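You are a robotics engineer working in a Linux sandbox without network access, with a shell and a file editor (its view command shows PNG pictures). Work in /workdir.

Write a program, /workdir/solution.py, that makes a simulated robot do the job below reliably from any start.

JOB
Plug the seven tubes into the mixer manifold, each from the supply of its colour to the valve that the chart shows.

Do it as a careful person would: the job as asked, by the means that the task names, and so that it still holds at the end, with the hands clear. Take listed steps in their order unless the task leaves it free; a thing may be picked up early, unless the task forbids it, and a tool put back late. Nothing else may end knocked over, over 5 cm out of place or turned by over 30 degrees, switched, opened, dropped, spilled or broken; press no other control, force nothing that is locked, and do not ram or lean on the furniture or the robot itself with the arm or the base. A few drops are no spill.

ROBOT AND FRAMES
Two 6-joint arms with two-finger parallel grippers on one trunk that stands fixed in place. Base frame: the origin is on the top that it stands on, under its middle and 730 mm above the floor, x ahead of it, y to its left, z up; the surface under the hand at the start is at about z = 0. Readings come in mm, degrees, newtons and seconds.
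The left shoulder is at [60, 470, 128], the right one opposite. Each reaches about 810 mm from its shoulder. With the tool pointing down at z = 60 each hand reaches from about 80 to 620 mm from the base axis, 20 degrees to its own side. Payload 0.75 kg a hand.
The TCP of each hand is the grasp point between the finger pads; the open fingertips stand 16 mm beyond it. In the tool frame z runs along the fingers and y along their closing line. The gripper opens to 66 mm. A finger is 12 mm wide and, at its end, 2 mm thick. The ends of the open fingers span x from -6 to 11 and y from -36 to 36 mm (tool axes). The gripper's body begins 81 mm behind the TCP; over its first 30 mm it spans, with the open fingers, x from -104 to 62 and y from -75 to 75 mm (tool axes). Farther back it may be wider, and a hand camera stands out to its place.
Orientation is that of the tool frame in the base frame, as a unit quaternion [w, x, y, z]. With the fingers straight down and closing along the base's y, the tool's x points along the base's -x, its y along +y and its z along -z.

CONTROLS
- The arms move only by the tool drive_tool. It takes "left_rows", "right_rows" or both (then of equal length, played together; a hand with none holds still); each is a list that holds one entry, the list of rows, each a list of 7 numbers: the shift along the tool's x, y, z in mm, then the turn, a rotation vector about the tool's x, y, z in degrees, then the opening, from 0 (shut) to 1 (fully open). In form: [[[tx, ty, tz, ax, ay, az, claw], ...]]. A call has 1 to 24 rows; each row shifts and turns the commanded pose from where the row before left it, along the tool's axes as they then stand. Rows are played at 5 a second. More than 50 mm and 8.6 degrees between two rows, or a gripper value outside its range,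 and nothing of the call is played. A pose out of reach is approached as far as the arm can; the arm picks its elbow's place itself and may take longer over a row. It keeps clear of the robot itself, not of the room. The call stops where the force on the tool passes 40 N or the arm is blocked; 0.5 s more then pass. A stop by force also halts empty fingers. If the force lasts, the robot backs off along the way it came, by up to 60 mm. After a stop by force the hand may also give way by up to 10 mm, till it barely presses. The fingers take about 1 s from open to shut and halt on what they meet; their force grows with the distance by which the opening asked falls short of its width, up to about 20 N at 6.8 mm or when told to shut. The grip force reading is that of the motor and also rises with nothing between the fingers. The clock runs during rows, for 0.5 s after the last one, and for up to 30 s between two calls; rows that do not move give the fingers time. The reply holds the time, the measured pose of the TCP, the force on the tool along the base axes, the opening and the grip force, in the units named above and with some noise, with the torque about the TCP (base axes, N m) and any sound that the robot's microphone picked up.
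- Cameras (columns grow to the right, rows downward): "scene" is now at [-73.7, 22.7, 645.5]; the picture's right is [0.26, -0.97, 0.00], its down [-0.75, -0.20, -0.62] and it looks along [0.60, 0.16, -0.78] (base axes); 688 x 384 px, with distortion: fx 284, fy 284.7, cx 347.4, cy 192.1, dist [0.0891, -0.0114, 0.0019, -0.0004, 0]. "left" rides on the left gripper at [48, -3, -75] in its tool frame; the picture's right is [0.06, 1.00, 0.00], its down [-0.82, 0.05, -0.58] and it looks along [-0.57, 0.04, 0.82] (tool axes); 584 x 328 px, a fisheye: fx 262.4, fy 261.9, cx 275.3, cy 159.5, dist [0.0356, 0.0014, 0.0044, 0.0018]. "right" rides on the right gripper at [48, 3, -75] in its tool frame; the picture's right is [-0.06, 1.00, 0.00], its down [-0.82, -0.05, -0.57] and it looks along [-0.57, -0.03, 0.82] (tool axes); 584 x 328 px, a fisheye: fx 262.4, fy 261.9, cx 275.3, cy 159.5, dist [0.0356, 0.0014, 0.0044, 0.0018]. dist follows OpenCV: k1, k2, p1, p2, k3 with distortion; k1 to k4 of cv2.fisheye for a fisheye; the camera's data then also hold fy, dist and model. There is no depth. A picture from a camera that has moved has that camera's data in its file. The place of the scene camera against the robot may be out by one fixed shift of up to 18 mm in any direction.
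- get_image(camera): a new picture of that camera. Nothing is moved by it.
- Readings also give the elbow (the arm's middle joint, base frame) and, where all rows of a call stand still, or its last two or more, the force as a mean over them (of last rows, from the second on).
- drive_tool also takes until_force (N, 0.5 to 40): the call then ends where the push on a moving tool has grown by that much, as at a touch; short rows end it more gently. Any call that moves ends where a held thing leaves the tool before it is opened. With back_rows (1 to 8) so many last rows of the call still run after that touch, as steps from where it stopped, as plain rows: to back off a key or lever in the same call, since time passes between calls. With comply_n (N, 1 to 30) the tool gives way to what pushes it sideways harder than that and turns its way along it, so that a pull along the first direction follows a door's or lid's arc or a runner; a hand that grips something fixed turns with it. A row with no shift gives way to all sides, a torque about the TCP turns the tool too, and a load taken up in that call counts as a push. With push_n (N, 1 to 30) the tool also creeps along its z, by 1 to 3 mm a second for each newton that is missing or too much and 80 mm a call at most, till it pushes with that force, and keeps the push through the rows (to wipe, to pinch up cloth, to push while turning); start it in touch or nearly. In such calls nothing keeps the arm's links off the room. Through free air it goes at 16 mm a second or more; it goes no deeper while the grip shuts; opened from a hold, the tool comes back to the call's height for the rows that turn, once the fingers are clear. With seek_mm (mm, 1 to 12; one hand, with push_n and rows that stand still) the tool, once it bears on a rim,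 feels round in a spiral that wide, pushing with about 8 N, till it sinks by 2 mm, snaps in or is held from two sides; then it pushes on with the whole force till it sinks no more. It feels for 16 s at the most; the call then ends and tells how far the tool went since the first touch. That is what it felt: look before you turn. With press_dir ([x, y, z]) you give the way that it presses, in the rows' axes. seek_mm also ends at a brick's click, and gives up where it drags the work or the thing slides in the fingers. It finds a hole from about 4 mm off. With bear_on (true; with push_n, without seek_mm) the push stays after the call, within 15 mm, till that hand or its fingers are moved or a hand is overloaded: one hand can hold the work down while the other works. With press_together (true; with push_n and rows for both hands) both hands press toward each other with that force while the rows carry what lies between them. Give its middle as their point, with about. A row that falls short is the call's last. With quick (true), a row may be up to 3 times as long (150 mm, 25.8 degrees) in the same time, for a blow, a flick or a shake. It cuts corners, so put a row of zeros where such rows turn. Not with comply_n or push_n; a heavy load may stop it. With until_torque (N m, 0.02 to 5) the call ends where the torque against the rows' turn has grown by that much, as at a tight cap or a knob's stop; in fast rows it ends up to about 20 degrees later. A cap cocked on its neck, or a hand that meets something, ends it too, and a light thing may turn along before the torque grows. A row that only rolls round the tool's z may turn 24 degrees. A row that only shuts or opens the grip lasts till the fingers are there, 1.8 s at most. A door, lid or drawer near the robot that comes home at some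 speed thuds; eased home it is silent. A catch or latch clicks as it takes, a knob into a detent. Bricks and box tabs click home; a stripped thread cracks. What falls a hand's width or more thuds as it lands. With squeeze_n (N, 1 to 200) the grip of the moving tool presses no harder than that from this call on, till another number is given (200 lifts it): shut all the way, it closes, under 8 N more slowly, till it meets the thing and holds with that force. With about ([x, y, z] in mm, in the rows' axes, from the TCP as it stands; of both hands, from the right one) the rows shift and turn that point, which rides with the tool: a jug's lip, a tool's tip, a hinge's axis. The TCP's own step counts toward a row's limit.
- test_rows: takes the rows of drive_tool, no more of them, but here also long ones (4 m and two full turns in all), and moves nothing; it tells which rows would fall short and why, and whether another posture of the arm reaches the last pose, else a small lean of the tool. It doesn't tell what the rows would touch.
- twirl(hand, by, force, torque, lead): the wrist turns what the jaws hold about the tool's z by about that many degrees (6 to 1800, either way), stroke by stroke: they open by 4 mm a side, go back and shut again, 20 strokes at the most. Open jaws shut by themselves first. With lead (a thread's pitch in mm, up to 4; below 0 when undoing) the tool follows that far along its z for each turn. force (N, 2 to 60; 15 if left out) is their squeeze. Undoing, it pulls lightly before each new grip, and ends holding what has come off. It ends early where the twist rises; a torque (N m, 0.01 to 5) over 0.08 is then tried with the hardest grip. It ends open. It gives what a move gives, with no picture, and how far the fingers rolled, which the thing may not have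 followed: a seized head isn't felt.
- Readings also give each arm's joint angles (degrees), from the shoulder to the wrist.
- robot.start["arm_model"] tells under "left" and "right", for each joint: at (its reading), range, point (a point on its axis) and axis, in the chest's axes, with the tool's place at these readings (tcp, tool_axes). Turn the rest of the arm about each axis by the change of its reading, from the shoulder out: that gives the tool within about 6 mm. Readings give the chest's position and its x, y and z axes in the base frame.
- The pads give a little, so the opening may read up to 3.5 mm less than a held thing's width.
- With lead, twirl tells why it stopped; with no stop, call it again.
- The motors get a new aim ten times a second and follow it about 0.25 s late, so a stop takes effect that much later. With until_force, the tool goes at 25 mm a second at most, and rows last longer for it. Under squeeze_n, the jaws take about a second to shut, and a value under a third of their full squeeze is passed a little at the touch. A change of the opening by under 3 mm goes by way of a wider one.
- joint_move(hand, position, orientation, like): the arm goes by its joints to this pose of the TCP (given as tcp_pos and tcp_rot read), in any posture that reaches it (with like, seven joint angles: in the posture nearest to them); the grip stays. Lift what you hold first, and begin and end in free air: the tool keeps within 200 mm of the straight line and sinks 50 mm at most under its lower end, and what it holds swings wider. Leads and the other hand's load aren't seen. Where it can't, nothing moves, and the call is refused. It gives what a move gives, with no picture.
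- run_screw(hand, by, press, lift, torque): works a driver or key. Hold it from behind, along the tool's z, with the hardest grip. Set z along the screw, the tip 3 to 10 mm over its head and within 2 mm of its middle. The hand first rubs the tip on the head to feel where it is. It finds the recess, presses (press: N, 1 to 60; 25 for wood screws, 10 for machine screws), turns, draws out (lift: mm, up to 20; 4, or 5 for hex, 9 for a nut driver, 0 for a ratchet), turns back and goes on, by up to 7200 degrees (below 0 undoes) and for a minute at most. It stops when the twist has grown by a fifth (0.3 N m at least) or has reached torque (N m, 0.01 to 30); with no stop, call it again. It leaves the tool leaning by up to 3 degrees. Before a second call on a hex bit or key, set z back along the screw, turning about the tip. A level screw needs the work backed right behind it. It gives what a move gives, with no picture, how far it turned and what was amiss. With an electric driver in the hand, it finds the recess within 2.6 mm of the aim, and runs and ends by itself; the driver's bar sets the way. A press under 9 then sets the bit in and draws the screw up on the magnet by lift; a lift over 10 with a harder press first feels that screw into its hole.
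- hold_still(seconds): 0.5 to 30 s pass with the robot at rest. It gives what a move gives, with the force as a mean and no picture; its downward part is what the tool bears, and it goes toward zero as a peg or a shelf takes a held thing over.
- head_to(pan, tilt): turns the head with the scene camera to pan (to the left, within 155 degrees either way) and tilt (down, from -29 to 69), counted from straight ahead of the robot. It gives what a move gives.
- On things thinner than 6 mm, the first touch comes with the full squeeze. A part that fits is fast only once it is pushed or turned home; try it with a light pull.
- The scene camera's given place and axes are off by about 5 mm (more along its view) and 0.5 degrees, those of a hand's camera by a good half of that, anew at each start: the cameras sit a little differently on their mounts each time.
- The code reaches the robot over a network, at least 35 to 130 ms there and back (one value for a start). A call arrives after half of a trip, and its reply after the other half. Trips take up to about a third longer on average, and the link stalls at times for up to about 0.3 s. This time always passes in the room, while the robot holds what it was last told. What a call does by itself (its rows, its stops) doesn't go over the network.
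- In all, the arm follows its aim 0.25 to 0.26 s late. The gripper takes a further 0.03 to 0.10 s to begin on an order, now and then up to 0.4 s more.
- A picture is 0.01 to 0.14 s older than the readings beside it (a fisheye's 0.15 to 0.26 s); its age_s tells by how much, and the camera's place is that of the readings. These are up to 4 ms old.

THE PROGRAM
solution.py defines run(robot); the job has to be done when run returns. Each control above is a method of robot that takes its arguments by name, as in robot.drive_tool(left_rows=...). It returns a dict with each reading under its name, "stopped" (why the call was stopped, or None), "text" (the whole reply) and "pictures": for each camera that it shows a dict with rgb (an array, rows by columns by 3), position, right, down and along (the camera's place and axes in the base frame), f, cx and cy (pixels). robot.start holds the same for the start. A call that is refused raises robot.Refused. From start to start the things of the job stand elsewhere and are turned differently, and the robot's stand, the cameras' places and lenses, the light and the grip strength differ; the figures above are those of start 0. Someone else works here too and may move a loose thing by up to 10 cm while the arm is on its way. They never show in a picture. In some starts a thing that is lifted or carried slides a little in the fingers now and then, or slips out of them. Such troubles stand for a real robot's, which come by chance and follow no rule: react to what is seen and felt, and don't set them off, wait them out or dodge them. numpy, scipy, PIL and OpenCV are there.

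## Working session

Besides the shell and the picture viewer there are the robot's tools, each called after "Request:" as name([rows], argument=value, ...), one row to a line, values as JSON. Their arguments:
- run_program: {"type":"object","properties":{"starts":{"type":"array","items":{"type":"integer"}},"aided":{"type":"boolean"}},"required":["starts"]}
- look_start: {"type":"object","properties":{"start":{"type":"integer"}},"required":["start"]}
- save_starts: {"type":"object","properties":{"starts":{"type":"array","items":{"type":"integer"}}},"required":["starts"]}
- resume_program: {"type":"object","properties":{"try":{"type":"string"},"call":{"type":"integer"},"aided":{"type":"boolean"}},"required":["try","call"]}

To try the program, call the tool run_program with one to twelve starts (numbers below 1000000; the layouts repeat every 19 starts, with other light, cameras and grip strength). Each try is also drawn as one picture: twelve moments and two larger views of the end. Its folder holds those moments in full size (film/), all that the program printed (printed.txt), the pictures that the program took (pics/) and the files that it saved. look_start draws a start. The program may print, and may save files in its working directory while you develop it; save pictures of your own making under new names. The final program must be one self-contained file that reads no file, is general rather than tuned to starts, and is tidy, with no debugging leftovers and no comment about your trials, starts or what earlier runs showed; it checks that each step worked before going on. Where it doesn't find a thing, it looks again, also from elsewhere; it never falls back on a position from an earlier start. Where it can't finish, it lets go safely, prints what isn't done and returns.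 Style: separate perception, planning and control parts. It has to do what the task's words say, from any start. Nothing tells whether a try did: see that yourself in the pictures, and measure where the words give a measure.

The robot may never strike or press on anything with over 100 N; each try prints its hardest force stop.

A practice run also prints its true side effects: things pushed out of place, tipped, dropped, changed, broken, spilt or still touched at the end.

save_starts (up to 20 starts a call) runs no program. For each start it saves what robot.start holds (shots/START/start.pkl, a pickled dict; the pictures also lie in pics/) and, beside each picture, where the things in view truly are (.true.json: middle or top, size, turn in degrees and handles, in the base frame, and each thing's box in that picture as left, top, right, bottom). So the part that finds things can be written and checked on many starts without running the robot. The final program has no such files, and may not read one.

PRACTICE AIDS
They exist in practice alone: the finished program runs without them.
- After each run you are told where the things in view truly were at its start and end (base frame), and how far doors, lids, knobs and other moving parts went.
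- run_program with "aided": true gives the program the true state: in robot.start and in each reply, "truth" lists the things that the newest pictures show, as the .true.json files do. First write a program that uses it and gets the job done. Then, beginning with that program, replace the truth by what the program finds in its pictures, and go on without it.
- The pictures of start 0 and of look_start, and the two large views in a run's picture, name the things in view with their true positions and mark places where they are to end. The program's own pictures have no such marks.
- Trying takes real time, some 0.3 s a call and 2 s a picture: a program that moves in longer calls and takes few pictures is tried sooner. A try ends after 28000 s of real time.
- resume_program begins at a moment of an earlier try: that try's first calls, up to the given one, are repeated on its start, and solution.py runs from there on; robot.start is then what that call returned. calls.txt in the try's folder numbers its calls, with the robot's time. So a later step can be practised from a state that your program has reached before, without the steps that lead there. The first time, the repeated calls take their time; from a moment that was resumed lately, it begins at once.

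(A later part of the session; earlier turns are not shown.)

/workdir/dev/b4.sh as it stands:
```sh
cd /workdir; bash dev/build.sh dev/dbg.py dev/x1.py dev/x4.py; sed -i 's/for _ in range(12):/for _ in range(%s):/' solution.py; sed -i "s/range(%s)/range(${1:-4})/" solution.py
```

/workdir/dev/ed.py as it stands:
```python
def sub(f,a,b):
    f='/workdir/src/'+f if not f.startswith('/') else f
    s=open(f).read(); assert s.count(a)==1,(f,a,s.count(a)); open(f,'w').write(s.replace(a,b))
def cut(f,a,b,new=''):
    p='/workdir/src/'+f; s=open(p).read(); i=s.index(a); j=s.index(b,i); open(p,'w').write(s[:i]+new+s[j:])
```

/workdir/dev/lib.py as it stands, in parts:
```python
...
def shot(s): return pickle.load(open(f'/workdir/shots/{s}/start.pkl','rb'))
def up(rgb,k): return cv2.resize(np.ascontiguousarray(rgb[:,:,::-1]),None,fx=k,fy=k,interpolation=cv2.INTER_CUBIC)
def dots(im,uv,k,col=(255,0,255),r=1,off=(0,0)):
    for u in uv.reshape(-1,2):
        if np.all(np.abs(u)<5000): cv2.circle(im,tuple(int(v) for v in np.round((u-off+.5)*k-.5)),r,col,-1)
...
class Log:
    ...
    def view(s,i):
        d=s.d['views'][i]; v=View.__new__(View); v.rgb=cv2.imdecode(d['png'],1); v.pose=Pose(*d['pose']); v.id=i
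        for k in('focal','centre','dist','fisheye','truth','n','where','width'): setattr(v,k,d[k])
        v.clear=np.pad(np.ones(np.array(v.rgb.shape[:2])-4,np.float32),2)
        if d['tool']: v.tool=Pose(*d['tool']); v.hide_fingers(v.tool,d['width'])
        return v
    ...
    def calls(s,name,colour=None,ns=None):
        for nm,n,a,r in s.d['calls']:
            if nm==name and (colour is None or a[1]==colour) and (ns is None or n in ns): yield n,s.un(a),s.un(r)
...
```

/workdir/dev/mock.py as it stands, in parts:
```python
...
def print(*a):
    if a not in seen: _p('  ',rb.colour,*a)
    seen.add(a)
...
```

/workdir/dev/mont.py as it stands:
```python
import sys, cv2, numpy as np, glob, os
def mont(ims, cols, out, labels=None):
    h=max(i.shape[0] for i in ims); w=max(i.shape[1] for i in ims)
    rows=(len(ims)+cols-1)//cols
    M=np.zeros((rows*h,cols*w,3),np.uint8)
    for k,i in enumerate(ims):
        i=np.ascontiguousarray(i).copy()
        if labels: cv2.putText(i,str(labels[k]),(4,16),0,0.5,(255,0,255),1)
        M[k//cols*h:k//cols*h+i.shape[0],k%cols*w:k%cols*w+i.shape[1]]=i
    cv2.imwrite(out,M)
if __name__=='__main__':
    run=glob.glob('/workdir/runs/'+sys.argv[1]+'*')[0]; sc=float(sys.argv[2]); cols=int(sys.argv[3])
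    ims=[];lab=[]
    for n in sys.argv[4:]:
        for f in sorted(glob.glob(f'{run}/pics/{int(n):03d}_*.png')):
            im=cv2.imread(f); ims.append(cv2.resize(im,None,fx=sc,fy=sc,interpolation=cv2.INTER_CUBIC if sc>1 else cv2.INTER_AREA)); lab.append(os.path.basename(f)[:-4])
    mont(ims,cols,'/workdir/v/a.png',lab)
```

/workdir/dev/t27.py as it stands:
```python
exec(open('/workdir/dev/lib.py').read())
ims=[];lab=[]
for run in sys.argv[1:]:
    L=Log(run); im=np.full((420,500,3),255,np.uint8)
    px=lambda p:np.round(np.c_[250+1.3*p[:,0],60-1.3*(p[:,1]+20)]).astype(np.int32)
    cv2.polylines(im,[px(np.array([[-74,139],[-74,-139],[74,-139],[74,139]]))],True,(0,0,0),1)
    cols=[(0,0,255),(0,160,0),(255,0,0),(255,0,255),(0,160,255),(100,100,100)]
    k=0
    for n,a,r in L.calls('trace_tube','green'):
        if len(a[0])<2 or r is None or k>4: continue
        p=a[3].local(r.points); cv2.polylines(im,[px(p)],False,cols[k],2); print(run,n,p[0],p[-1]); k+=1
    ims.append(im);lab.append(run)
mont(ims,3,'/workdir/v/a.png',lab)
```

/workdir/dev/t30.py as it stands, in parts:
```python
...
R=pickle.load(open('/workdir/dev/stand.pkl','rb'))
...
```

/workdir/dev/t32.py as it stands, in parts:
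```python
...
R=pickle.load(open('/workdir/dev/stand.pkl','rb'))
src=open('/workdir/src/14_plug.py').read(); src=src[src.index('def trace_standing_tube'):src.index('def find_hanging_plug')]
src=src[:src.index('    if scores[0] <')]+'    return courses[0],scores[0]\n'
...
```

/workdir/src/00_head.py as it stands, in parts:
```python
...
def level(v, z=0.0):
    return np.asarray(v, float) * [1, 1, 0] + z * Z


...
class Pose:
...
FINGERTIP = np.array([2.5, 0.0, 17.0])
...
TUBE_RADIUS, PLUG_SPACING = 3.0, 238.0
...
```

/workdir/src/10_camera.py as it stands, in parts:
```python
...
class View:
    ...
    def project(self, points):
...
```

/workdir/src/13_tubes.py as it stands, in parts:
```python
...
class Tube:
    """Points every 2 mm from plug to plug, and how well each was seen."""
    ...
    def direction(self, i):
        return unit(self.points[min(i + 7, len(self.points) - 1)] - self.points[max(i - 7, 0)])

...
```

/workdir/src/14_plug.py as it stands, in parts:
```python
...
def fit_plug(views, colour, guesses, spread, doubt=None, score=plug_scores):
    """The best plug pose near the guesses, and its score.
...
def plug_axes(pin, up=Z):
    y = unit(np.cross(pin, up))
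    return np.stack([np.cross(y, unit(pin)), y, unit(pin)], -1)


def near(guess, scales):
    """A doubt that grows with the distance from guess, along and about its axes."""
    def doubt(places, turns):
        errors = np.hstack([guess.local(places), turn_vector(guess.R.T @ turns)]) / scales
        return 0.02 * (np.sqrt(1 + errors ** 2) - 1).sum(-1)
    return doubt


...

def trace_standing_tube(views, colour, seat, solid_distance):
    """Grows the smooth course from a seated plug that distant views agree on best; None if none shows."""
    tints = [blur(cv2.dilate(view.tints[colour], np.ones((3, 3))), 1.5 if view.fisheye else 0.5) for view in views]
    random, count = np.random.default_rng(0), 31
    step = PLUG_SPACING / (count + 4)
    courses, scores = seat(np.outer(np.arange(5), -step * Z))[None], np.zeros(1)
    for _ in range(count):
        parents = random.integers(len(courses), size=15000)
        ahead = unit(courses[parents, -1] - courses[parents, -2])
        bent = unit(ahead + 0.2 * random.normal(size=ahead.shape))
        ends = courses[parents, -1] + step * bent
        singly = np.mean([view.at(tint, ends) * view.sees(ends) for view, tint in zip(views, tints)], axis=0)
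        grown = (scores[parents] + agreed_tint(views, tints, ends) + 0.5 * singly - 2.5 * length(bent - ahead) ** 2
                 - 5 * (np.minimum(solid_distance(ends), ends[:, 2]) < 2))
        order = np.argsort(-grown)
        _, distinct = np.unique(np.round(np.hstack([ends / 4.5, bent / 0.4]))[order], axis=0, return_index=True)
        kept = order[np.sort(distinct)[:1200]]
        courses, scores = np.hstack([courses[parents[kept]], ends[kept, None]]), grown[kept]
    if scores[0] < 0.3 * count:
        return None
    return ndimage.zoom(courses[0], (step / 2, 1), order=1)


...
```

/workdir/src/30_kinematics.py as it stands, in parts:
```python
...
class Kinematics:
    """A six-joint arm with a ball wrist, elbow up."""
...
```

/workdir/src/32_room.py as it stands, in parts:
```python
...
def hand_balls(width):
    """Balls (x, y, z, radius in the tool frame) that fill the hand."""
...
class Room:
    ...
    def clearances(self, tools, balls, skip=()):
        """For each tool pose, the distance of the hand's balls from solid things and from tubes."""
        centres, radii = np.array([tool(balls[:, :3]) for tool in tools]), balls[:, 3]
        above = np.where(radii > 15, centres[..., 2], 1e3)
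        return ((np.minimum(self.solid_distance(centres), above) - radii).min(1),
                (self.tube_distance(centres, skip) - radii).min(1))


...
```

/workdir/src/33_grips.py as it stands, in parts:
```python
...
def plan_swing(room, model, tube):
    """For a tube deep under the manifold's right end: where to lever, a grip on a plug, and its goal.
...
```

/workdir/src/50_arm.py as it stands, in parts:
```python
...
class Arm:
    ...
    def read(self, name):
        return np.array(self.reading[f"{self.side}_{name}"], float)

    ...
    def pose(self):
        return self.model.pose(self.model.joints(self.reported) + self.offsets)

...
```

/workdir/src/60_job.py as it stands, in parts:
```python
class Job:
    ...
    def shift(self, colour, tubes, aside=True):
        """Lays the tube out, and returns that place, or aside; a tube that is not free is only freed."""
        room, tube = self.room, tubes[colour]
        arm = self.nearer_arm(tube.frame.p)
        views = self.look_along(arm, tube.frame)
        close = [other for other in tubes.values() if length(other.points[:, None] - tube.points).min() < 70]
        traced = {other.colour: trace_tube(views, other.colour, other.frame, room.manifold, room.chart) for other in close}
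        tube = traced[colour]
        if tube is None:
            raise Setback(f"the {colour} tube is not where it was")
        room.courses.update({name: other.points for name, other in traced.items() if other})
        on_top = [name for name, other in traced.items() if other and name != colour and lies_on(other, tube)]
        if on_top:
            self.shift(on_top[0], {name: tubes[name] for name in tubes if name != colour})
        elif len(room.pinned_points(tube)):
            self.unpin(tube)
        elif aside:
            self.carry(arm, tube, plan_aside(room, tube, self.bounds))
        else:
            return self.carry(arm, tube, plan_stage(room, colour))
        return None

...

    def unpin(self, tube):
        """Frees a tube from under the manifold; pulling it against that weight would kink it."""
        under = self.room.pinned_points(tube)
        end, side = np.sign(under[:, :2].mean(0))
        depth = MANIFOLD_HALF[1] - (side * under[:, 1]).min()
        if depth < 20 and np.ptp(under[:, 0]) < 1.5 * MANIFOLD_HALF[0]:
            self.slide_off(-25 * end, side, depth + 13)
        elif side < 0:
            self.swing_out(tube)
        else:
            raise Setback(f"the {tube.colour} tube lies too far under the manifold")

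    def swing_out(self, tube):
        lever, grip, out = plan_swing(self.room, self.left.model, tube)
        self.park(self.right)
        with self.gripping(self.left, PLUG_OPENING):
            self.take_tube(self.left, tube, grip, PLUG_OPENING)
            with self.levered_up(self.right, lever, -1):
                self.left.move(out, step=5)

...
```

Request:
run_program(starts=[122,160,141,103,84,65], aided=true)

```text
start 122: the program ran to its end; ended at 270 s after 154 calls; force stops 0; side effects: none; picture: runs/043_start122/film.png
truly, at the start (base frame, mm): brown tube middle [220.0, 338.0, 6.0]; brown plug middle [109.0, 288.0, 7.0], turned 114.0 degrees; brown plug middle [331.0, 388.0, 8.0], turned 115.0 degrees; white tube middle [267.0, -118.0, 6.0]; white plug middle [160.0, -176.0, 7.0], turned 118.0 degrees; white plug middle [374.0, -58.0, 8.0], turned 120.0 degrees; yellow tube middle [409.0, 530.0, 5.0]; yellow plug middle [287.0, 522.0, 7.0], turned 94.0 degrees; yellow plug middle [531.0, 538.0, 7.0], turned 94.0 degrees; green tube middle [329.0, 115.0, 6.0]; green plug middle [207.0, 115.0, 21.0], turned 89.0 degrees; green plug middle [453.0, 115.0, 18.0], turned 94.0 degrees; orange tube middle [315.0, 374.0, 5.0]; orange plug middle [193.0, 379.0, 7.0], turned 88.0 degrees; orange plug middle [437.0, 369.0, 7.0], turned 88.0 degrees; blue tube middle [331.0, -79.0, 5.0]
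truly, at the end (base frame, mm): brown tube middle [220.0, 338.0, 6.0]; brown plug middle [109.0, 288.0, 7.0], turned 114.0 degrees; brown plug middle [331.0, 388.0, 8.0], turned 115.0 degrees; white tube middle [269.0, -119.0, 6.0]; white plug middle [161.0, -176.0, 7.0], turned 118.0 degrees; white plug middle [376.0, -61.0, 8.0], turned 120.0 degrees; yellow tube middle [409.0, 530.0, 5.0]; yellow plug middle [287.0, 522.0, 7.0], turned 94.0 degrees; yellow plug middle [531.0, 538.0, 7.0], turned 94.0 degrees; green tube middle [362.0, 3.0, 6.0]; green plug middle [256.0, -56.0, 12.0], turned 116.0 degrees; green plug middle [474.0, 52.0, 8.0], turned 113.0 degrees; orange tube middle [315.0, 374.0, 5.0]; orange plug middle [193.0, 379.0, 7.0], turned 88.0 degrees; orange plug middle [437.0, 369.0, 7.0], turned 88.0 degrees; blue tube middle [331.0, -86.0, 5.0]

start 160: the program ran to its end; ended at 219 s after 130 calls; force stops 0; side effects: none; picture: runs/043_start160/film.png
truly, at the start (base frame, mm): brown tube middle [220.0, 338.0, 6.0]; brown plug middle [109.0, 288.0, 7.0], turned 114.0 degrees; brown plug middle [331.0, 388.0, 8.0], turned 115.0 degrees; white tube middle [267.0, -118.0, 6.0]; white plug middle [160.0, -176.0, 7.0], turned 118.0 degrees; white plug middle [374.0, -58.0, 8.0], turned 120.0 degrees; yellow tube middle [409.0, 530.0, 5.0]; yellow plug middle [287.0, 522.0, 7.0], turned 94.0 degrees; yellow plug middle [531.0, 538.0, 7.0], turned 94.0 degrees; green tube middle [329.0, 115.0, 6.0]; green plug middle [207.0, 115.0, 21.0], turned 89.0 degrees; green plug middle [453.0, 115.0, 18.0], turned 94.0 degrees; orange tube middle [315.0, 374.0, 5.0]; orange plug middle [193.0, 379.0, 7.0], turned 88.0 degrees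; orange plug middle [437.0, 369.0, 7.0], turned 88.0 degrees; blue tube middle [331.0, -79.0, 5.0]
truly, at the end (base frame, mm): brown tube middle [220.0, 338.0, 6.0]; brown plug middle [109.0, 288.0, 7.0], turned 114.0 degrees; brown plug middle [331.0, 388.0, 8.0], turned 115.0 degrees; white tube middle [271.0, -122.0, 6.0]; white plug middle [162.0, -175.0, 7.0], turned 116.0 degrees; white plug middle [380.0, -66.0, 8.0], turned 118.0 degrees; yellow tube middle [409.0, 530.0, 5.0]; yellow plug middle [287.0, 522.0, 7.0], turned 94.0 degrees; yellow plug middle [531.0, 538.0, 7.0], turned 94.0 degrees; green tube middle [366.0, 3.0, 5.0]; green plug middle [257.0, -53.0, 12.0], turned 119.0 degrees; green plug middle [478.0, 50.0, 8.0], turned 111.0 degrees; orange tube middle [315.0, 374.0, 5.0]; orange plug middle [193.0, 379.0, 7.0], turned 88.0 degrees; orange plug middle [437.0, 369.0, 7.0], turned 88.0 degrees; blue tube middle [335.0, -89.0, 5.0]

start 141: the program ran to its end; ended at 217 s after 127 calls; force stops 0; side effects: none; picture: runs/043_start141/film.png
truly, at the start (base frame, mm): brown tube middle [220.0, 338.0, 6.0]; brown plug middle [109.0, 288.0, 7.0], turned 114.0 degrees; brown plug middle [331.0, 388.0, 8.0], turned 115.0 degrees; white tube middle [267.0, -118.0, 6.0]; white plug middle [160.0, -176.0, 7.0], turned 118.0 degrees; white plug middle [374.0, -58.0, 8.0], turned 120.0 degrees; yellow tube middle [409.0, 530.0, 5.0]; yellow plug middle [287.0, 522.0, 7.0], turned 94.0 degrees; yellow plug middle [531.0, 538.0, 7.0], turned 94.0 degrees; green tube middle [329.0, 115.0, 6.0]; green plug middle [207.0, 115.0, 21.0], turned 89.0 degrees; green plug middle [453.0, 115.0, 18.0], turned 94.0 degrees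; orange tube middle [315.0, 374.0, 5.0]; orange plug middle [193.0, 379.0, 7.0], turned 88.0 degrees; orange plug middle [437.0, 369.0, 7.0], turned 88.0 degrees; blue tube middle [331.0, -79.0, 5.0]
truly, at the end (base frame, mm): brown tube middle [220.0, 338.0, 6.0]; brown plug middle [109.0, 288.0, 7.0], turned 114.0 degrees; brown plug middle [331.0, 388.0, 8.0], turned 115.0 degrees; white tube middle [269.0, -120.0, 6.0]; white plug middle [161.0, -176.0, 7.0], turned 117.0 degrees; white plug middle [377.0, -63.0, 8.0], turned 119.0 degrees; yellow tube middle [409.0, 530.0, 5.0]; yellow plug middle [287.0, 522.0, 7.0], turned 94.0 degrees; yellow plug middle [531.0, 538.0, 7.0], turned 94.0 degrees; green tube middle [364.0, 2.0, 6.0]; green plug middle [258.0, -57.0, 12.0], turned 118.0 degrees; green plug middle [478.0, 43.0, 8.0], turned 108.0 degrees; orange tube middle [315.0, 374.0, 5.0]; orange plug middle [193.0, 379.0, 7.0], turned 88.0 degrees; orange plug middle [437.0, 369.0, 7.0], turned 88.0 degrees; blue tube middle [333.0, -88.0, 5.0]

start 103: the program ran to its end; ended at 214 s after 125 calls; force stops 0; side effects: none; picture: runs/043_start103/film.png
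truly, at the start (base frame, mm): brown tube middle [220.0, 338.0, 6.0]; brown plug middle [109.0, 288.0, 7.0], turned 114.0 degrees; brown plug middle [331.0, 388.0, 8.0], turned 115.0 degrees; white tube middle [267.0, -118.0, 6.0]; white plug middle [160.0, -176.0, 7.0], turned 118.0 degrees; white plug middle [374.0, -58.0, 8.0], turned 120.0 degrees; yellow tube middle [409.0, 530.0, 5.0]; yellow plug middle [287.0, 522.0, 7.0], turned 94.0 degrees; yellow plug middle [531.0, 538.0, 7.0], turned 94.0 degrees; green tube middle [329.0, 115.0, 6.0]; green plug middle [207.0, 115.0, 21.0], turned 89.0 degrees; green plug middle [453.0, 115.0, 18.0], turned 94.0 degrees; orange tube middle [315.0, 374.0, 5.0]; orange plug middle [193.0, 379.0, 7.0], turned 88.0 degrees; orange plug middle [437.0, 369.0, 7.0], turned 88.0 degrees; blue tube middle [331.0, -79.0, 5.0]
truly, at the end (base frame, mm): brown tube middle [220.0, 338.0, 6.0]; brown plug middle [109.0, 288.0, 7.0], turned 114.0 degrees; brown plug middle [331.0, 388.0, 8.0], turned 115.0 degrees; white tube middle [259.0, -111.0, 6.0]; white plug middle [157.0, -178.0, 7.0], turned 124.0 degrees; white plug middle [361.0, -44.0, 8.0], turned 124.0 degrees; yellow tube middle [409.0, 530.0, 5.0]; yellow plug middle [287.0, 522.0, 7.0], turned 94.0 degrees; yellow plug middle [531.0, 538.0, 7.0], turned 94.0 degrees; green tube middle [360.0, 10.0, 6.0]; green plug middle [247.0, -36.0, 7.0], turned 115.0 degrees; green plug middle [477.0, 42.0, 8.0], turned 104.0 degrees; orange tube middle [315.0, 374.0, 5.0]; orange plug middle [193.0, 379.0, 7.0], turned 88.0 degrees; orange plug middle [437.0, 369.0, 7.0], turned 88.0 degrees; blue tube middle [317.0, -72.0, 5.0]

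start 84: the program ran to its end; ended at 314 s after 200 calls; force stops 0; side effects: none; picture: runs/043_start84/film.png
truly, at the start (base frame, mm): brown tube middle [220.0, 338.0, 6.0]; brown plug middle [109.0, 288.0, 7.0], turned 114.0 degrees; brown plug middle [331.0, 388.0, 8.0], turned 115.0 degrees; white tube middle [267.0, -118.0, 6.0]; white plug middle [160.0, -176.0, 7.0], turned 118.0 degrees; white plug middle [374.0, -58.0, 8.0], turned 120.0 degrees; yellow tube middle [409.0, 530.0, 5.0]; yellow plug middle [287.0, 522.0, 7.0], turned 94.0 degrees; yellow plug middle [531.0, 538.0, 7.0], turned 94.0 degrees; green tube middle [329.0, 115.0, 6.0]; green plug middle [207.0, 115.0, 21.0], turned 89.0 degrees; green plug middle [453.0, 115.0, 18.0], turned 94.0 degrees; orange tube middle [315.0, 374.0, 5.0]; orange plug middle [193.0, 379.0, 7.0], turned 88.0 degrees; orange plug middle [437.0, 369.0, 7.0], turned 88.0 degrees; blue tube middle [331.0, -79.0, 5.0]
truly, at the end (base frame, mm): brown tube middle [220.0, 338.0, 6.0]; brown plug middle [109.0, 288.0, 7.0], turned 114.0 degrees; brown plug middle [331.0, 388.0, 8.0], turned 115.0 degrees; white tube middle [267.0, -123.0, 7.0]; white plug middle [160.0, -182.0, 7.0], turned 118.0 degrees; white plug middle [376.0, -68.0, 8.0], turned 116.0 degrees; yellow tube middle [409.0, 530.0, 5.0]; yellow plug middle [287.0, 522.0, 7.0], turned 94.0 degrees; yellow plug middle [531.0, 538.0, 7.0], turned 94.0 degrees; green tube middle [357.0, 2.0, 6.0]; green plug middle [256.0, -65.0, 12.0], turned 122.0 degrees; green plug middle [468.0, 51.0, 8.0], turned 113.0 degrees; orange tube middle [315.0, 374.0, 5.0]; orange plug middle [193.0, 379.0, 7.0], turned 88.0 degrees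; orange plug middle [437.0, 369.0, 7.0], turned 88.0 degrees; blue tube middle [330.0, -92.0, 5.0]

start 65: the program ran to its end; ended at 219 s after 129 calls; force stops 0; side effects: none; picture: runs/043_start65/film.png
truly, at the start (base frame, mm): brown tube middle [220.0, 338.0, 6.0]; brown plug middle [109.0, 288.0, 7.0], turned 114.0 degrees; brown plug middle [331.0, 388.0, 8.0], turned 115.0 degrees; white tube middle [267.0, -118.0, 6.0]; white plug middle [160.0, -176.0, 7.0], turned 118.0 degrees; white plug middle [374.0, -58.0, 8.0], turned 120.0 degrees; yellow tube middle [409.0, 530.0, 5.0]; yellow plug middle [287.0, 522.0, 7.0], turned 94.0 degrees; yellow plug middle [531.0, 538.0, 7.0], turned 94.0 degrees; green tube middle [329.0, 115.0, 6.0]; green plug middle [207.0, 115.0, 21.0], turned 89.0 degrees; green plug middle [453.0, 115.0, 18.0], turned 94.0 degrees; orange tube middle [315.0, 374.0, 5.0]; orange plug middle [193.0, 379.0, 7.0], turned 88.0 degrees; orange plug middle [437.0, 369.0, 7.0], turned 88.0 degrees; blue tube middle [331.0, -79.0, 5.0]
truly, at the end (base frame, mm): brown tube middle [220.0, 338.0, 6.0]; brown plug middle [109.0, 288.0, 7.0], turned 114.0 degrees; brown plug middle [331.0, 388.0, 8.0], turned 115.0 degrees; white tube middle [271.0, -122.0, 6.0]; white plug middle [161.0, -176.0, 7.0], turned 116.0 degrees; white plug middle [379.0, -66.0, 8.0], turned 118.0 degrees; yellow tube middle [409.0, 530.0, 5.0]; yellow plug middle [287.0, 522.0, 7.0], turned 94.0 degrees; yellow plug middle [531.0, 538.0, 7.0], turned 94.0 degrees; green tube middle [366.0, -1.0, 5.0]; green plug middle [257.0, -54.0, 12.0], turned 117.0 degrees; green plug middle [479.0, 47.0, 8.0], turned 112.0 degrees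; orange tube middle [315.0, 374.0, 5.0]; orange plug middle [193.0, 379.0, 7.0], turned 88.0 degrees; orange plug middle [437.0, 369.0, 7.0], turned 88.0 degrees; blue tube middle [334.0, -89.0, 5.0]
```

```bash
cd /workdir && for s in 122 84 103; do d=runs/043_start$s; echo == $s; grep -e pinned -e plan_swing -e plan_lever -e SETBACK -e heard $d/printed.txt | uniq | cut -c1-170 | head -14; done; python3 dev/t27.py 043_start{65,84,103,122,141,160}; ls runs/043_start122/pics | tail -30 | tr '\n' ' '
```

```text
== 122
[40 86] pinned green [-75.3 -77.4 -28.8] [ 75.9 -75.2 -24.5]
[40 86] plan_swing green lever 62.0 grip [227.6 113.6  17. ] out [269.5 -18.7  27. ]
[48 94] plan_lever 62.0 -1 M [340.2 189.1  34. ] [-1.1  0.1 -2.2]
[82 153] pinned green [  14.5 -140.6  -33.5] [ 65.2 -84.6 -24.6]
[82 153] plan_swing green lever -50.0 grip [430.  136.7  32.2] out [468.2  48.   26.5]
[88 165] SETBACK ['shift', 'unpin', 'swing_out', 'take_tube'] the fingers missed the green tube [  35.3   37.5    0.    72.6   16.1   78.2 -119.5]
[97 181] pinned green [  14.2 -141.4  -33.6] [ 64.  -87.2 -24.2]
[97 181] plan_swing green lever -50.0 grip [435.8 133.6  28.4] out [470.7  50.8  26.6]
[111 199] plan_lever -50.0 -1 M [340.2 189.1  34. ] [-1.1  0.1 -2.2]
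== 84
[40 83] pinned green [-76.4 -76.9 -28.3] [ 74.8 -75.3 -24.1]
[40 83] plan_swing green lever 62.0 grip [227.4 113.6  17. ] out [268.8 -18.3  27. ]
[50 94] plan_lever 62.0 -1 M [339.3 188.8  33.7] [-1.   0.2 -2.4]
[90 155] pinned green [  15.6 -140.3  -33.2] [ 70.  -87.8 -24. ]
[90 155] plan_swing green lever -50.0 grip [433.8 124.8  29.3] out [470.3  46.6  26.5]
[104 173] plan_lever -50.0 -1 M [339.3 188.8  33.7] [-1.   0.2 -2.4]
[129 202] SETBACK ['swing_out', 'move', 'follow', 'play'] the left arm fell short: stopped in row 4 (left hand): the held thing left the tool; the commanded pose is now t
[141 225] pinned green [  20.6 -140.5  -33.2] [ 68.3 -92.8 -23.6]
[141 225] plan_swing green lever -50.0 grip [436.6 119.7  27.3] out [472.2  56.   26.5]
[155 242] plan_lever -50.0 -1 M [339.3 188.8  33.7] [-1.   0.2 -2.4]
== 103
[40 83] pinned green [-75.5 -77.3 -27.6] [ 70.6 -75.7 -25.2]
[40 83] plan_swing green lever 62.0 grip [228.5 113.4  17. ] out [270.4 -18.8  27. ]
[45 89] plan_lever 62.0 -1 M [340.  188.8  35.3] [-1.2 -0.  -2.3]
[76 143] pinned green [  16.2 -141.1  -35.2] [ 76.4 -88.1 -27.5]
[76 143] plan_swing green lever -50.0 grip [441.5 117.1  25.1] out [470.   44.5  26.5]
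[90 161] plan_lever -50.0 -1 M [340.  188.8  35.3] [-1.2 -0.  -2.3]
043_start65 40 [-112.62  -79.55  -29.6 ] [114.47 -72.06 -23.08]
043_start65 81 [ -64.76 -218.15  -35.39] [107.94 -64.01 -26.81]
043_start84 40 [-114.76  -79.98  -30.23] [115.65 -72.05 -19.58]
043_start84 90 [ -65.09 -217.68  -33.69] [ 95.35 -60.55 -16.58]
043_start84 141 [ -55.6  -227.52  -32.  ] [ 98.41 -65.45 -18.65]
043_start103 40 [-112.51  -79.56  -29.53] [114.14 -72.52 -24.36]
043_start103 76 [ -65.24 -221.04  -34.66] [102.52 -67.9  -23.09]
043_start122 40 [-115.7   -79.88  -30.41] [115.42 -72.22 -24.5 ]
043_start122 82 [ -59.4  -213.47  -33.37] [ 90.15 -49.74 -13.91]
043_start122 97 [ -52.72 -214.8   -28.72] [ 93.47 -49.69 -19.42]
043_start141 40 [-113.75  -79.8   -29.18] [113.79 -71.85 -23.62]
043_start141 86 [ -62.54 -220.37  -33.41] [112.65 -68.49 -31.  ]
043_start160 40 [-111.46  -79.39  -28.86] [117.57 -72.2  -26.75]
043_start160 83 [ -67.73 -219.77  -34.76] [106.57 -67.42 -26.09]
116_left.json 116_left.png 118_left.json 118_left.png 122_left.json 122_left.png 137_right.json 137_right.png 156_right.json 156_right.png 158_right.json 158_right.png 160_right.json 160_right.png 163_right.json 163_right.png 165_right.json 165_right.png 170_scene.json 170_scene.png 172_scene.json 172_scene.png 175_left.json 175_left.png 177_left.json 177_left.png 181_scene.json 181_scene.png 182_scene.json 182_scene.png 
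```

```bash
cd /workdir && cat > dev/t33.py <<'E'
exec(open('/workdir/dev/lib.py').read())
ims=[];lab=[]
for run,ns in (('043_start122',(82,)),('043_start84',(90,))):
    L=Log(run)
    for n,a,r in L.calls('trace_tube','green',ns):
        V=a[0]+[L.view(a[0][1].id+1)]
        for v in V:
            c=np.round(v.project(r.points[-12])).astype(int); h=60
            im=up(cv2.getRectSubPix(v.rgb,(2*h+1,2*h+1),tuple(map(float,c))),3); dots(im,v.project(r.points[::-2]),3,(255,0,255),1,c-h); ims.append(im); lab.append(f'{run[9:]} {n}')
            print(v.pose.p,r.points[-1],[t['centre'] for t in v.truth if t['name']=='green plug'])
mont(ims,3,'/workdir/v/a.png',lab)
E
python3 dev/t33.py
```

```text
[270.52 123.29 258.86] [428.31 135.66  20.85] [[253.0, -27.0, 13.0], [428.0, 142.0, 11.0]]
[336.45  58.9  257.21] [428.31 135.66  20.85] [[253.0, -27.0, 13.0], [428.0, 142.0, 11.0]]
[500.34 181.03 145.53] [428.31 135.66  20.85] [[253.0, -27.0, 13.0], [428.0, 142.0, 11.0]]
[273.99 124.42 256.54] [432.   123.96  17.94] [[250.0, -29.0, 14.0], [433.0, 131.0, 11.0]]
[333.48  56.4  259.64] [432.   123.96  17.94] [[250.0, -29.0, 14.0], [433.0, 131.0, 11.0]]
[505.15 163.11 138.91] [432.   123.96  17.94] [[250.0, -29.0, 14.0], [433.0, 131.0, 11.0]]
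```

View /workdir/v/a.png

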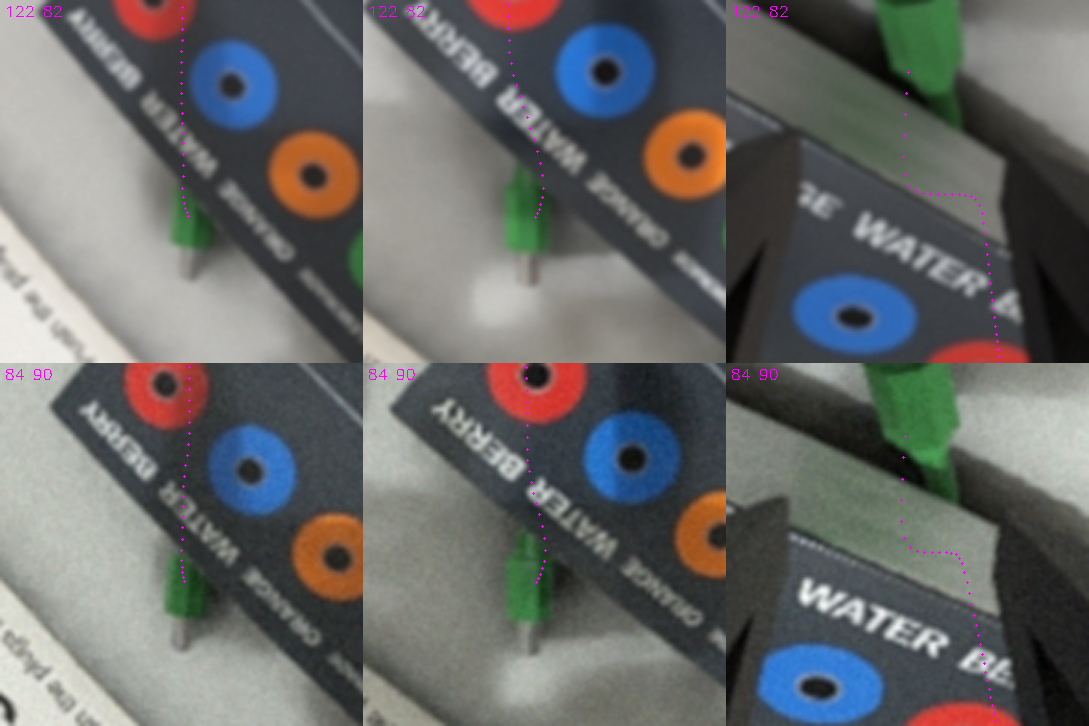

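```bash
cd /workdir && python3 - <<'E'
exec(open('dev/ed.py').read())
sub('14_plug.py','def trace_standing_tube','''def straightened(views, tube):
    """A tube whose middle is hidden, as the straight line between its two plugs."""
    ends = tube.points[[0, -1]]
    guesses = [Pose(level(a, 12), plug_axes(level(a - b))) for a, b in (ends, ends[::-1])]
    plugs = [fit_plug(views, tube.colour, [guess], (4, 4, 6, 6, 6, 12), near(guess, (10, 10, 15, 15, 15, 45)))[0]
             for guess in guesses]
    return Tube(tube.colour, np.linspace(plugs[0].p, plugs[1].p, len(tube.points)), tube.seen)


def trace_standing_tube''')
E
cat > dev/t34.py <<'E'
exec(open('/workdir/dev/lib.py').read())
K=Kinematics(shot(8),'left')
for run in sys.argv[1:]:
    L=Log(run)
    for n,a,r in L.calls('plan_swing'):
        room=a[0]
        _,b,t=list(L.calls('trace_tube','green',(n,)))[0]
        s=straightened(b[0],t); T=np.array([x['centre'] for x in b[0][0].truth if x['name']=='green plug'])
        e=[min((p-T),key=length) for p in (t.points[0],s.points[0]-3*s.direction(0),t.points[-1],s.points[-1]+3*s.direction(0))]
        try:
            lv,g,o=plan_swing(room,K,s); m=(lv,g(FINGERTIP).round(),room.clearances([g,o],hand_balls(28))[0].round(),g.R[:,2].round(1))
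        except Setback as x: m=x,
        print(run[:3],run[9:],n,*[x.round() for x in e],*m)
E
python3 dev/t34.py 043_start{65,84,103,122,141,160} 042_start{122,160,179}
```

```text
Traceback (most recent call last):
  File "/workdir/dev/t34.py", line 11, in <module>
    lv,g,o=plan_swing(room,K,s); m=(lv,g(FINGERTIP).round(),room.clearances([g,o],hand_balls(28))[0].round(),g.R[:,2].round(1))
           ~~~~~~~~~~^^^^^^^^^^
  File "/workdir/src/33_grips.py", line 143, in plan_swing
    exits = room.pinned_points(tube)[[0, -1]]
            ~~~~~~~~~~~~~~~~~~~~~~~~^^^^^^^^^
IndexError: index 0 is out of bounds for axis 0 with size 0
```

```bash
cd /workdir && python3 - <<'E'
exec(open('dev/ed.py').read())
sub('14_plug.py','''    return Tube(tube.colour, np.linspace(plugs[0].p, plugs[1].p, len(tube.points)), tube.seen)
''','''    points = np.linspace(plugs[0].p, plugs[1].p, len(tube.points))
    points[12:-12, 2] = TUBE_RADIUS
    return Tube(tube.colour, points, tube.seen)
''')
sub('14_plug.py','"""A tube whose middle is hidden, as the straight line between its two plugs."""','"""A tube whose middle is hidden, as a straight line on the table between its two plugs."""')
E
python3 dev/t34.py 043_start{65,84,103,122,141,160} 042_start{122,160,179}
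```

```text
043 65 40 [ 16.  -2. -14.] [ 6. -3.  1.] [-3. -5. -5.] [ 6. -5.  1.] 62.0 [220. 112.  15.] [32. 45.] [ 0.  0. -1.]
043 65 81 [10. -1. -9.] [ 6. -1.  1.] [ 2. -9. -1.] [ 8. -4. -1.] -50.0 [448. 121.   2.] [12. 14.] [ 0.  0. -1.]
043 84 40 [ 14.  -2. -16.] [ 7. -2. -2.] [-1. -3. -3.] [ 8. -3. -3.] 62.0 [221. 113.  12.] [31. 45.] [ 0.  0. -1.]
043 84 90 [ 15.   2. -10.] [ 6. -3. -4.] [-1. -7.  7.] [ 8. -3. -1.] -50.0 [439. 126.   5.] [ 9. 11.] [-0.2 -0.2 -1. ]
043 84 141 [19.  9. -6.] [ 6. -3. -1.] [ 5. -3.  6.] [12. -2. -7.] -50.0 [439. 118.   1.] [8. 2.] [-0.2 -0.2 -1. ]
043 103 40 [ 17.  -2. -14.] [ 8. -2.  1.] [-2. -4. -5.] [ 8. -3.  0.] 62.0 [222. 113.  15.] [31. 45.] [ 0.  0. -1.]
043 103 76 [ 14.  -1. -12.] [ 8. -3. -1.] [-0. -8.  4.] [ 8. -3.  0.] -50.0 [446. 119.   5.] [16.  8.] [-0.2 -0.2 -1. ]
043 122 40 [ 14.  -2. -16.] [ 8. -2. -1.] [-0. -3. -7.] [ 9. -3. -3.] 62.0 [222. 113.  13.] [31. 45.] [ 0.  0. -1.]
043 122 82 [19.  5. -8.] [ 8. -3. -2.] [ 0. -6. 10.] [10. -2. -3.] -50.0 [436. 138.   4.] [ 9. 14.] [-0.3 -0.  -0.9]
043 122 97 [20.  9. -4.] [ 8. -2.  1.] [ 4. -7.  6.] [ 9. -2.  2.] -50.0 [435. 138.   8.] [ 8. 12.] [-0.3 -0.  -0.9]
043 141 40 [ 16.  -3. -13.] [ 8. -3.  0.] [-2. -4. -5.] [ 8. -4.  1.] 62.0 [222. 112.  14.] [31. 45.] [ 0.  0. -1.]
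043 141 86 [14. -2. -7.] [ 8. -2.  5.] [ 5. -8. -5.] [ 7. -4.  1.] -50.0 [450. 116.   4.] [14. 12.] [ 0.  0. -1.]
043 160 40 [ 18.  -1. -14.] [ 7. -2. -1.] [ 1. -4. -9.] [ 7. -4. -1.] 62.0 [221. 113.  13.] [31. 45.] [ 0.  0. -1.]
043 160 83 [  9.  -2. -10.] [ 6. -3. -1.] [ 1. -9. -1.] [ 9. -3. -2.] -50.0 [448. 120.   0.] [12. 15.] [ 0.  0. -1.]
042 122 40 [ 14.  -2. -14.] [ 7. -2. -1.] [-1. -4. -8.] [ 8. -4. -3.] 62.0 [221. 113.  13.] [31. 44.] [ 0.  0. -1.]
042 122 73 [18.  7. -9.] [ 6. -3. -3.] [ 2. -6.  9.] [ 9. -3.  1.] -50.0 [434. 134.   8.] [10. 13.] [-0.3 -0.  -0.9]
042 122 120 [-47. 111. -10.] [-51. 111.  -1.] [ 6. -4. -6.] [ 6. -4. -4.] 50.0 [220.  70.   5.] [25. 35.] [ 0.  0. -1.]
042 160 40 [ 16.  -3. -13.] [ 7. -3.  1.] [-1. -5. -6.] [ 6. -5.  1.] 62.0 [221. 112.  15.] [32. 45.] [ 0.  0. -1.]
042 160 76 [ 16.   2. -10.] [ 6. -5. -1.] [ 0. -9.  7.] [ 9. -5. -2.] -50.0 [437. 129.   6.] [13. 14.] [-0.3 -0.  -0.9]
042 179 40 [ 18.  -2. -13.] [10. -1. -0.] [-0. -2. -5.] [ 7. -2.  2.] 62.0 [226. 114.  14.] [28. 40.] [ 0.  0. -1.]
042 179 75 [ 15.   1. -10.] [ 9. -1. -2.] [ 3. -5.  2.] [11. -2. -2.] -50.0 [449. 121.   0.] [11. 15.] [ 0.  0. -1.]
```

```bash
cd /workdir && python3 - <<'E'
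exec(open('dev/ed.py').read())
sub('60_job.py','self.unpin(tube)','self.unpin(views, tube)')
sub('60_job.py','def unpin(self, tube):','def unpin(self, views, tube):')
sub('60_job.py','self.swing_out(tube)','self.swing_out(straightened(views, tube))')
E
bash dev/b4.sh 4
```

```text
1941 solution.py
```

Request:
run_program(starts=[122,160,84,46,27], aided=true)

```text
start 122: the program ran to its end; ended at 270 s after 164 calls; force stops 0; side effects: none; picture: runs/044_start122/film.png
truly, at the start (base frame, mm): brown tube middle [220.0, 338.0, 6.0]; brown plug middle [109.0, 288.0, 7.0], turned 114.0 degrees; brown plug middle [331.0, 388.0, 8.0], turned 115.0 degrees; white tube middle [267.0, -118.0, 6.0]; white plug middle [160.0, -176.0, 7.0], turned 118.0 degrees; white plug middle [374.0, -58.0, 8.0], turned 120.0 degrees; yellow tube middle [409.0, 530.0, 5.0]; yellow plug middle [287.0, 522.0, 7.0], turned 94.0 degrees; yellow plug middle [531.0, 538.0, 7.0], turned 94.0 degrees; green tube middle [329.0, 115.0, 6.0]; green plug middle [207.0, 115.0, 21.0], turned 89.0 degrees; green plug middle [453.0, 115.0, 18.0], turned 94.0 degrees; orange tube middle [315.0, 374.0, 5.0]; orange plug middle [193.0, 379.0, 7.0], turned 88.0 degrees; orange plug middle [437.0, 369.0, 7.0], turned 88.0 degrees; blue tube middle [331.0, -79.0, 5.0]
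truly, at the end (base frame, mm): brown tube middle [220.0, 338.0, 6.0]; brown plug middle [109.0, 288.0, 7.0], turned 114.0 degrees; brown plug middle [331.0, 388.0, 8.0], turned 115.0 degrees; white tube middle [267.0, -118.0, 6.0]; white plug middle [160.0, -176.0, 7.0], turned 118.0 degrees; white plug middle [374.0, -58.0, 8.0], turned 120.0 degrees; yellow tube middle [409.0, 530.0, 5.0]; yellow plug middle [287.0, 522.0, 7.0], turned 94.0 degrees; yellow plug middle [531.0, 538.0, 7.0], turned 94.0 degrees; green tube middle [352.0, 1.0, 4.0]; green plug middle [234.0, -32.0, 8.0], turned 104.0 degrees; green plug middle [469.0, 33.0, 8.0], turned 105.0 degrees; orange tube middle [315.0, 374.0, 5.0]; orange plug middle [193.0, 379.0, 7.0], turned 88.0 degrees; orange plug middle [437.0, 369.0, 7.0], turned 88.0 degrees; blue tube middle [329.0, -82.0, 5.0]

start 160: the program ran to its end; ended at 240 s after 155 calls; force stops 0; side effects: none; picture: runs/044_start160/film.png
truly, at the start (base frame, mm): brown tube middle [220.0, 338.0, 6.0]; brown plug middle [109.0, 288.0, 7.0], turned 114.0 degrees; brown plug middle [331.0, 388.0, 8.0], turned 115.0 degrees; white tube middle [267.0, -118.0, 6.0]; white plug middle [160.0, -176.0, 7.0], turned 118.0 degrees; white plug middle [374.0, -58.0, 8.0], turned 120.0 degrees; yellow tube middle [409.0, 530.0, 5.0]; yellow plug middle [287.0, 522.0, 7.0], turned 94.0 degrees; yellow plug middle [531.0, 538.0, 7.0], turned 94.0 degrees; green tube middle [329.0, 115.0, 6.0]; green plug middle [207.0, 115.0, 21.0], turned 89.0 degrees; green plug middle [453.0, 115.0, 18.0], turned 94.0 degrees; orange tube middle [315.0, 374.0, 5.0]; orange plug middle [193.0, 379.0, 7.0], turned 88.0 degrees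; orange plug middle [437.0, 369.0, 7.0], turned 88.0 degrees; blue tube middle [331.0, -79.0, 5.0]
truly, at the end (base frame, mm): brown tube middle [220.0, 338.0, 6.0]; brown plug middle [109.0, 288.0, 7.0], turned 114.0 degrees; brown plug middle [331.0, 388.0, 8.0], turned 115.0 degrees; white tube middle [268.0, -118.0, 6.0]; white plug middle [160.0, -176.0, 7.0], turned 118.0 degrees; white plug middle [374.0, -58.0, 8.0], turned 120.0 degrees; yellow tube middle [409.0, 530.0, 5.0]; yellow plug middle [287.0, 522.0, 7.0], turned 94.0 degrees; yellow plug middle [531.0, 538.0, 7.0], turned 94.0 degrees; green tube middle [365.0, 4.0, 4.0]; green plug middle [249.0, -34.0, 8.0], turned 108.0 degrees; green plug middle [481.0, 41.0, 8.0], turned 108.0 degrees; orange tube middle [315.0, 374.0, 5.0]; orange plug middle [193.0, 379.0, 7.0], turned 88.0 degrees; orange plug middle [437.0, 369.0, 7.0], turned 88.0 degrees; blue tube middle [329.0, -82.0, 5.0]

start 84: the program ran to its end; ended at 252 s after 162 calls; force stops 0; side effects: none; picture: runs/044_start84/film.png
truly, at the start (base frame, mm): brown tube middle [220.0, 338.0, 6.0]; brown plug middle [109.0, 288.0, 7.0], turned 114.0 degrees; brown plug middle [331.0, 388.0, 8.0], turned 115.0 degrees; white tube middle [267.0, -118.0, 6.0]; white plug middle [160.0, -176.0, 7.0], turned 118.0 degrees; white plug middle [374.0, -58.0, 8.0], turned 120.0 degrees; yellow tube middle [409.0, 530.0, 5.0]; yellow plug middle [287.0, 522.0, 7.0], turned 94.0 degrees; yellow plug middle [531.0, 538.0, 7.0], turned 94.0 degrees; green tube middle [329.0, 115.0, 6.0]; green plug middle [207.0, 115.0, 21.0], turned 89.0 degrees; green plug middle [453.0, 115.0, 18.0], turned 94.0 degrees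; orange tube middle [315.0, 374.0, 5.0]; orange plug middle [193.0, 379.0, 7.0], turned 88.0 degrees; orange plug middle [437.0, 369.0, 7.0], turned 88.0 degrees; blue tube middle [331.0, -79.0, 5.0]
truly, at the end (base frame, mm): brown tube middle [220.0, 338.0, 6.0]; brown plug middle [109.0, 288.0, 7.0], turned 114.0 degrees; brown plug middle [331.0, 388.0, 8.0], turned 115.0 degrees; white tube middle [267.0, -119.0, 7.0]; white plug middle [162.0, -182.0, 7.0], turned 121.0 degrees; white plug middle [374.0, -61.0, 8.0], turned 116.0 degrees; yellow tube middle [409.0, 530.0, 5.0]; yellow plug middle [287.0, 522.0, 7.0], turned 94.0 degrees; yellow plug middle [531.0, 538.0, 7.0], turned 94.0 degrees; green tube middle [362.0, -1.0, 4.0]; green plug middle [249.0, -46.0, 8.0], turned 111.0 degrees; green plug middle [476.0, 44.0, 8.0], turned 111.0 degrees; orange tube middle [315.0, 374.0, 5.0]; orange plug middle [193.0, 379.0, 7.0], turned 88.0 degrees; orange plug middle [437.0, 369.0, 7.0], turned 88.0 degrees; blue tube middle [327.0, -84.0, 5.0]

start 46: the program ran to its end; ended at 221 s after 131 calls; force stops 0; side effects: none; picture: runs/044_start46/film.png
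truly, at the start (base frame, mm): brown tube middle [220.0, 338.0, 6.0]; brown plug middle [109.0, 288.0, 7.0], turned 114.0 degrees; brown plug middle [331.0, 388.0, 8.0], turned 115.0 degrees; white tube middle [267.0, -118.0, 6.0]; white plug middle [160.0, -176.0, 7.0], turned 118.0 degrees; white plug middle [374.0, -58.0, 8.0], turned 120.0 degrees; yellow tube middle [409.0, 530.0, 5.0]; yellow plug middle [287.0, 522.0, 7.0], turned 94.0 degrees; yellow plug middle [531.0, 538.0, 7.0], turned 94.0 degrees; green tube middle [329.0, 115.0, 6.0]; green plug middle [207.0, 115.0, 21.0], turned 89.0 degrees; green plug middle [453.0, 115.0, 18.0], turned 94.0 degrees; orange tube middle [315.0, 374.0, 5.0]; orange plug middle [193.0, 379.0, 7.0], turned 88.0 degrees; orange plug middle [437.0, 369.0, 7.0], turned 88.0 degrees; blue tube middle [331.0, -79.0, 5.0]
truly, at the end (base frame, mm): brown tube middle [220.0, 338.0, 6.0]; brown plug middle [109.0, 288.0, 7.0], turned 114.0 degrees; brown plug middle [331.0, 388.0, 8.0], turned 115.0 degrees; white tube middle [267.0, -117.0, 6.0]; white plug middle [160.0, -176.0, 7.0], turned 119.0 degrees; white plug middle [373.0, -58.0, 8.0], turned 119.0 degrees; yellow tube middle [409.0, 530.0, 5.0]; yellow plug middle [287.0, 522.0, 7.0], turned 94.0 degrees; yellow plug middle [531.0, 538.0, 7.0], turned 94.0 degrees; green tube middle [359.0, 1.0, 4.0]; green plug middle [244.0, -39.0, 8.0], turned 109.0 degrees; green plug middle [475.0, 41.0, 8.0], turned 109.0 degrees; orange tube middle [315.0, 374.0, 5.0]; orange plug middle [193.0, 379.0, 7.0], turned 88.0 degrees; orange plug middle [437.0, 369.0, 7.0], turned 88.0 degrees; blue tube middle [327.0, -83.0, 5.0]

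start 27: the program ran to its end; ended at 228 s after 139 calls; force stops 0; side effects: none; picture: runs/044_start27/film.png
truly, at the start (base frame, mm): brown tube middle [220.0, 338.0, 6.0]; brown plug middle [109.0, 288.0, 7.0], turned 114.0 degrees; brown plug middle [331.0, 388.0, 8.0], turned 115.0 degrees; white tube middle [267.0, -118.0, 6.0]; white plug middle [160.0, -176.0, 7.0], turned 118.0 degrees; white plug middle [374.0, -58.0, 8.0], turned 120.0 degrees; yellow tube middle [409.0, 530.0, 5.0]; yellow plug middle [287.0, 522.0, 7.0], turned 94.0 degrees; yellow plug middle [531.0, 538.0, 7.0], turned 94.0 degrees; green tube middle [329.0, 115.0, 6.0]; green plug middle [207.0, 115.0, 21.0], turned 89.0 degrees; green plug middle [453.0, 115.0, 18.0], turned 94.0 degrees; orange tube middle [315.0, 374.0, 5.0]; orange plug middle [193.0, 379.0, 7.0], turned 88.0 degrees; orange plug middle [437.0, 369.0, 7.0], turned 88.0 degrees; blue tube middle [331.0, -79.0, 5.0]
truly, at the end (base frame, mm): brown tube middle [220.0, 338.0, 6.0]; brown plug middle [109.0, 288.0, 7.0], turned 114.0 degrees; brown plug middle [331.0, 388.0, 8.0], turned 115.0 degrees; white tube middle [268.0, -118.0, 6.0]; white plug middle [160.0, -176.0, 7.0], turned 118.0 degrees; white plug middle [374.0, -58.0, 8.0], turned 120.0 degrees; yellow tube middle [409.0, 530.0, 5.0]; yellow plug middle [287.0, 522.0, 7.0], turned 94.0 degrees; yellow plug middle [531.0, 538.0, 7.0], turned 94.0 degrees; green tube middle [354.0, 1.0, 5.0]; green plug middle [238.0, -38.0, 8.0], turned 110.0 degrees; green plug middle [470.0, 39.0, 8.0], turned 108.0 degrees; orange tube middle [315.0, 374.0, 5.0]; orange plug middle [193.0, 379.0, 7.0], turned 88.0 degrees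; orange plug middle [437.0, 369.0, 7.0], turned 88.0 degrees; blue tube middle [329.0, -84.0, 5.0]
```

```bash
cd /workdir && for d in runs/044_*; do echo == $d; grep -e plan_swing -e SETBACK -e heard $d/printed.txt | uniq | cut -c1-170 | head -14; done; awk 'length>120{print FILENAME": "FNR": "length}' src/*.py; python3 -m pyflakes --version; python3 -m pycodestyle --version
```

```text
== runs/044_start122
[40 79] plan_swing green lever 62.0 grip [224.5 113.   32.1] out [264.5 -18.6  27. ]
[67 113] SETBACK ['swing_out', 'move', 'follow', 'play'] the left arm fell short: stopped in row 5 (left hand): the held thing left the tool; the commanded pose is now th
[79 136] plan_swing green lever 62.0 grip [227.7  98.1  20.7] out [262.2 -14.7  27. ]
[125 204] plan_swing green lever -50.0 grip [454.5 108.1  17. ] out [466.9  34.4  26.5]
== runs/044_start160
[40 76] plan_swing green lever 62.0 grip [225.4 113.   33.6] out [265.2 -18.4  27. ]
[53 89] SETBACK ['shift', 'unpin', 'swing_out', 'take_tube'] the fingers missed the green tube [ 64.8  17.1   0.  106.4   1.3  59.3  63.1]
[62 102] plan_swing green lever 62.0 grip [223.7 107.9  19.1] out [264.9 -20.6  27. ]
[105 168] plan_swing green lever -50.0 grip [449.3 114.6  19.9] out [478.8  43.3  26.5]
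== runs/044_start27
[40 77] plan_swing green lever 62.0 grip [224.8 112.8  31.5] out [263.3 -17.2  27. ]
[53 90] heard: thud
[88 146] plan_swing green lever -50.0 grip [446.3 122.   17. ] out [469.9  40.4  26.5]
== runs/044_start46
[40 78] plan_swing green lever 62.0 grip [223.6 113.5  28.4] out [263.3 -18.7  27. ]
[87 151] plan_swing green lever -50.0 grip [454.6  89.9  17. ] out [464.7  37.9  26.5]
== runs/044_start84
[40 77] plan_swing green lever 62.0 grip [224.4 112.8  32.3] out [264.6 -18.8  27. ]
[53 90] SETBACK ['shift', 'unpin', 'swing_out', 'take_tube'] the fingers missed the green tube [ 64.5  16.3   0.  107.5   1.2  58.3  63. ]
[62 103] plan_swing green lever 62.0 grip [217.3 113.1  20.5] out [260.8 -25.1  27. ]
[111 178] plan_swing green lever -50.0 grip [447.1 115.9  22.1] out [476.1  46.8  26.3]
src/11_manifold.py: 119: 123
src/11_manifold.py: 139: 126
src/14_plug.py: 169: 121
src/33_grips.py: 99: 123
src/33_grips.py: 183: 122
src/60_job.py: 186: 123
python3.13: No module named pyflakes
python3.13: No module named pycodestyle
```

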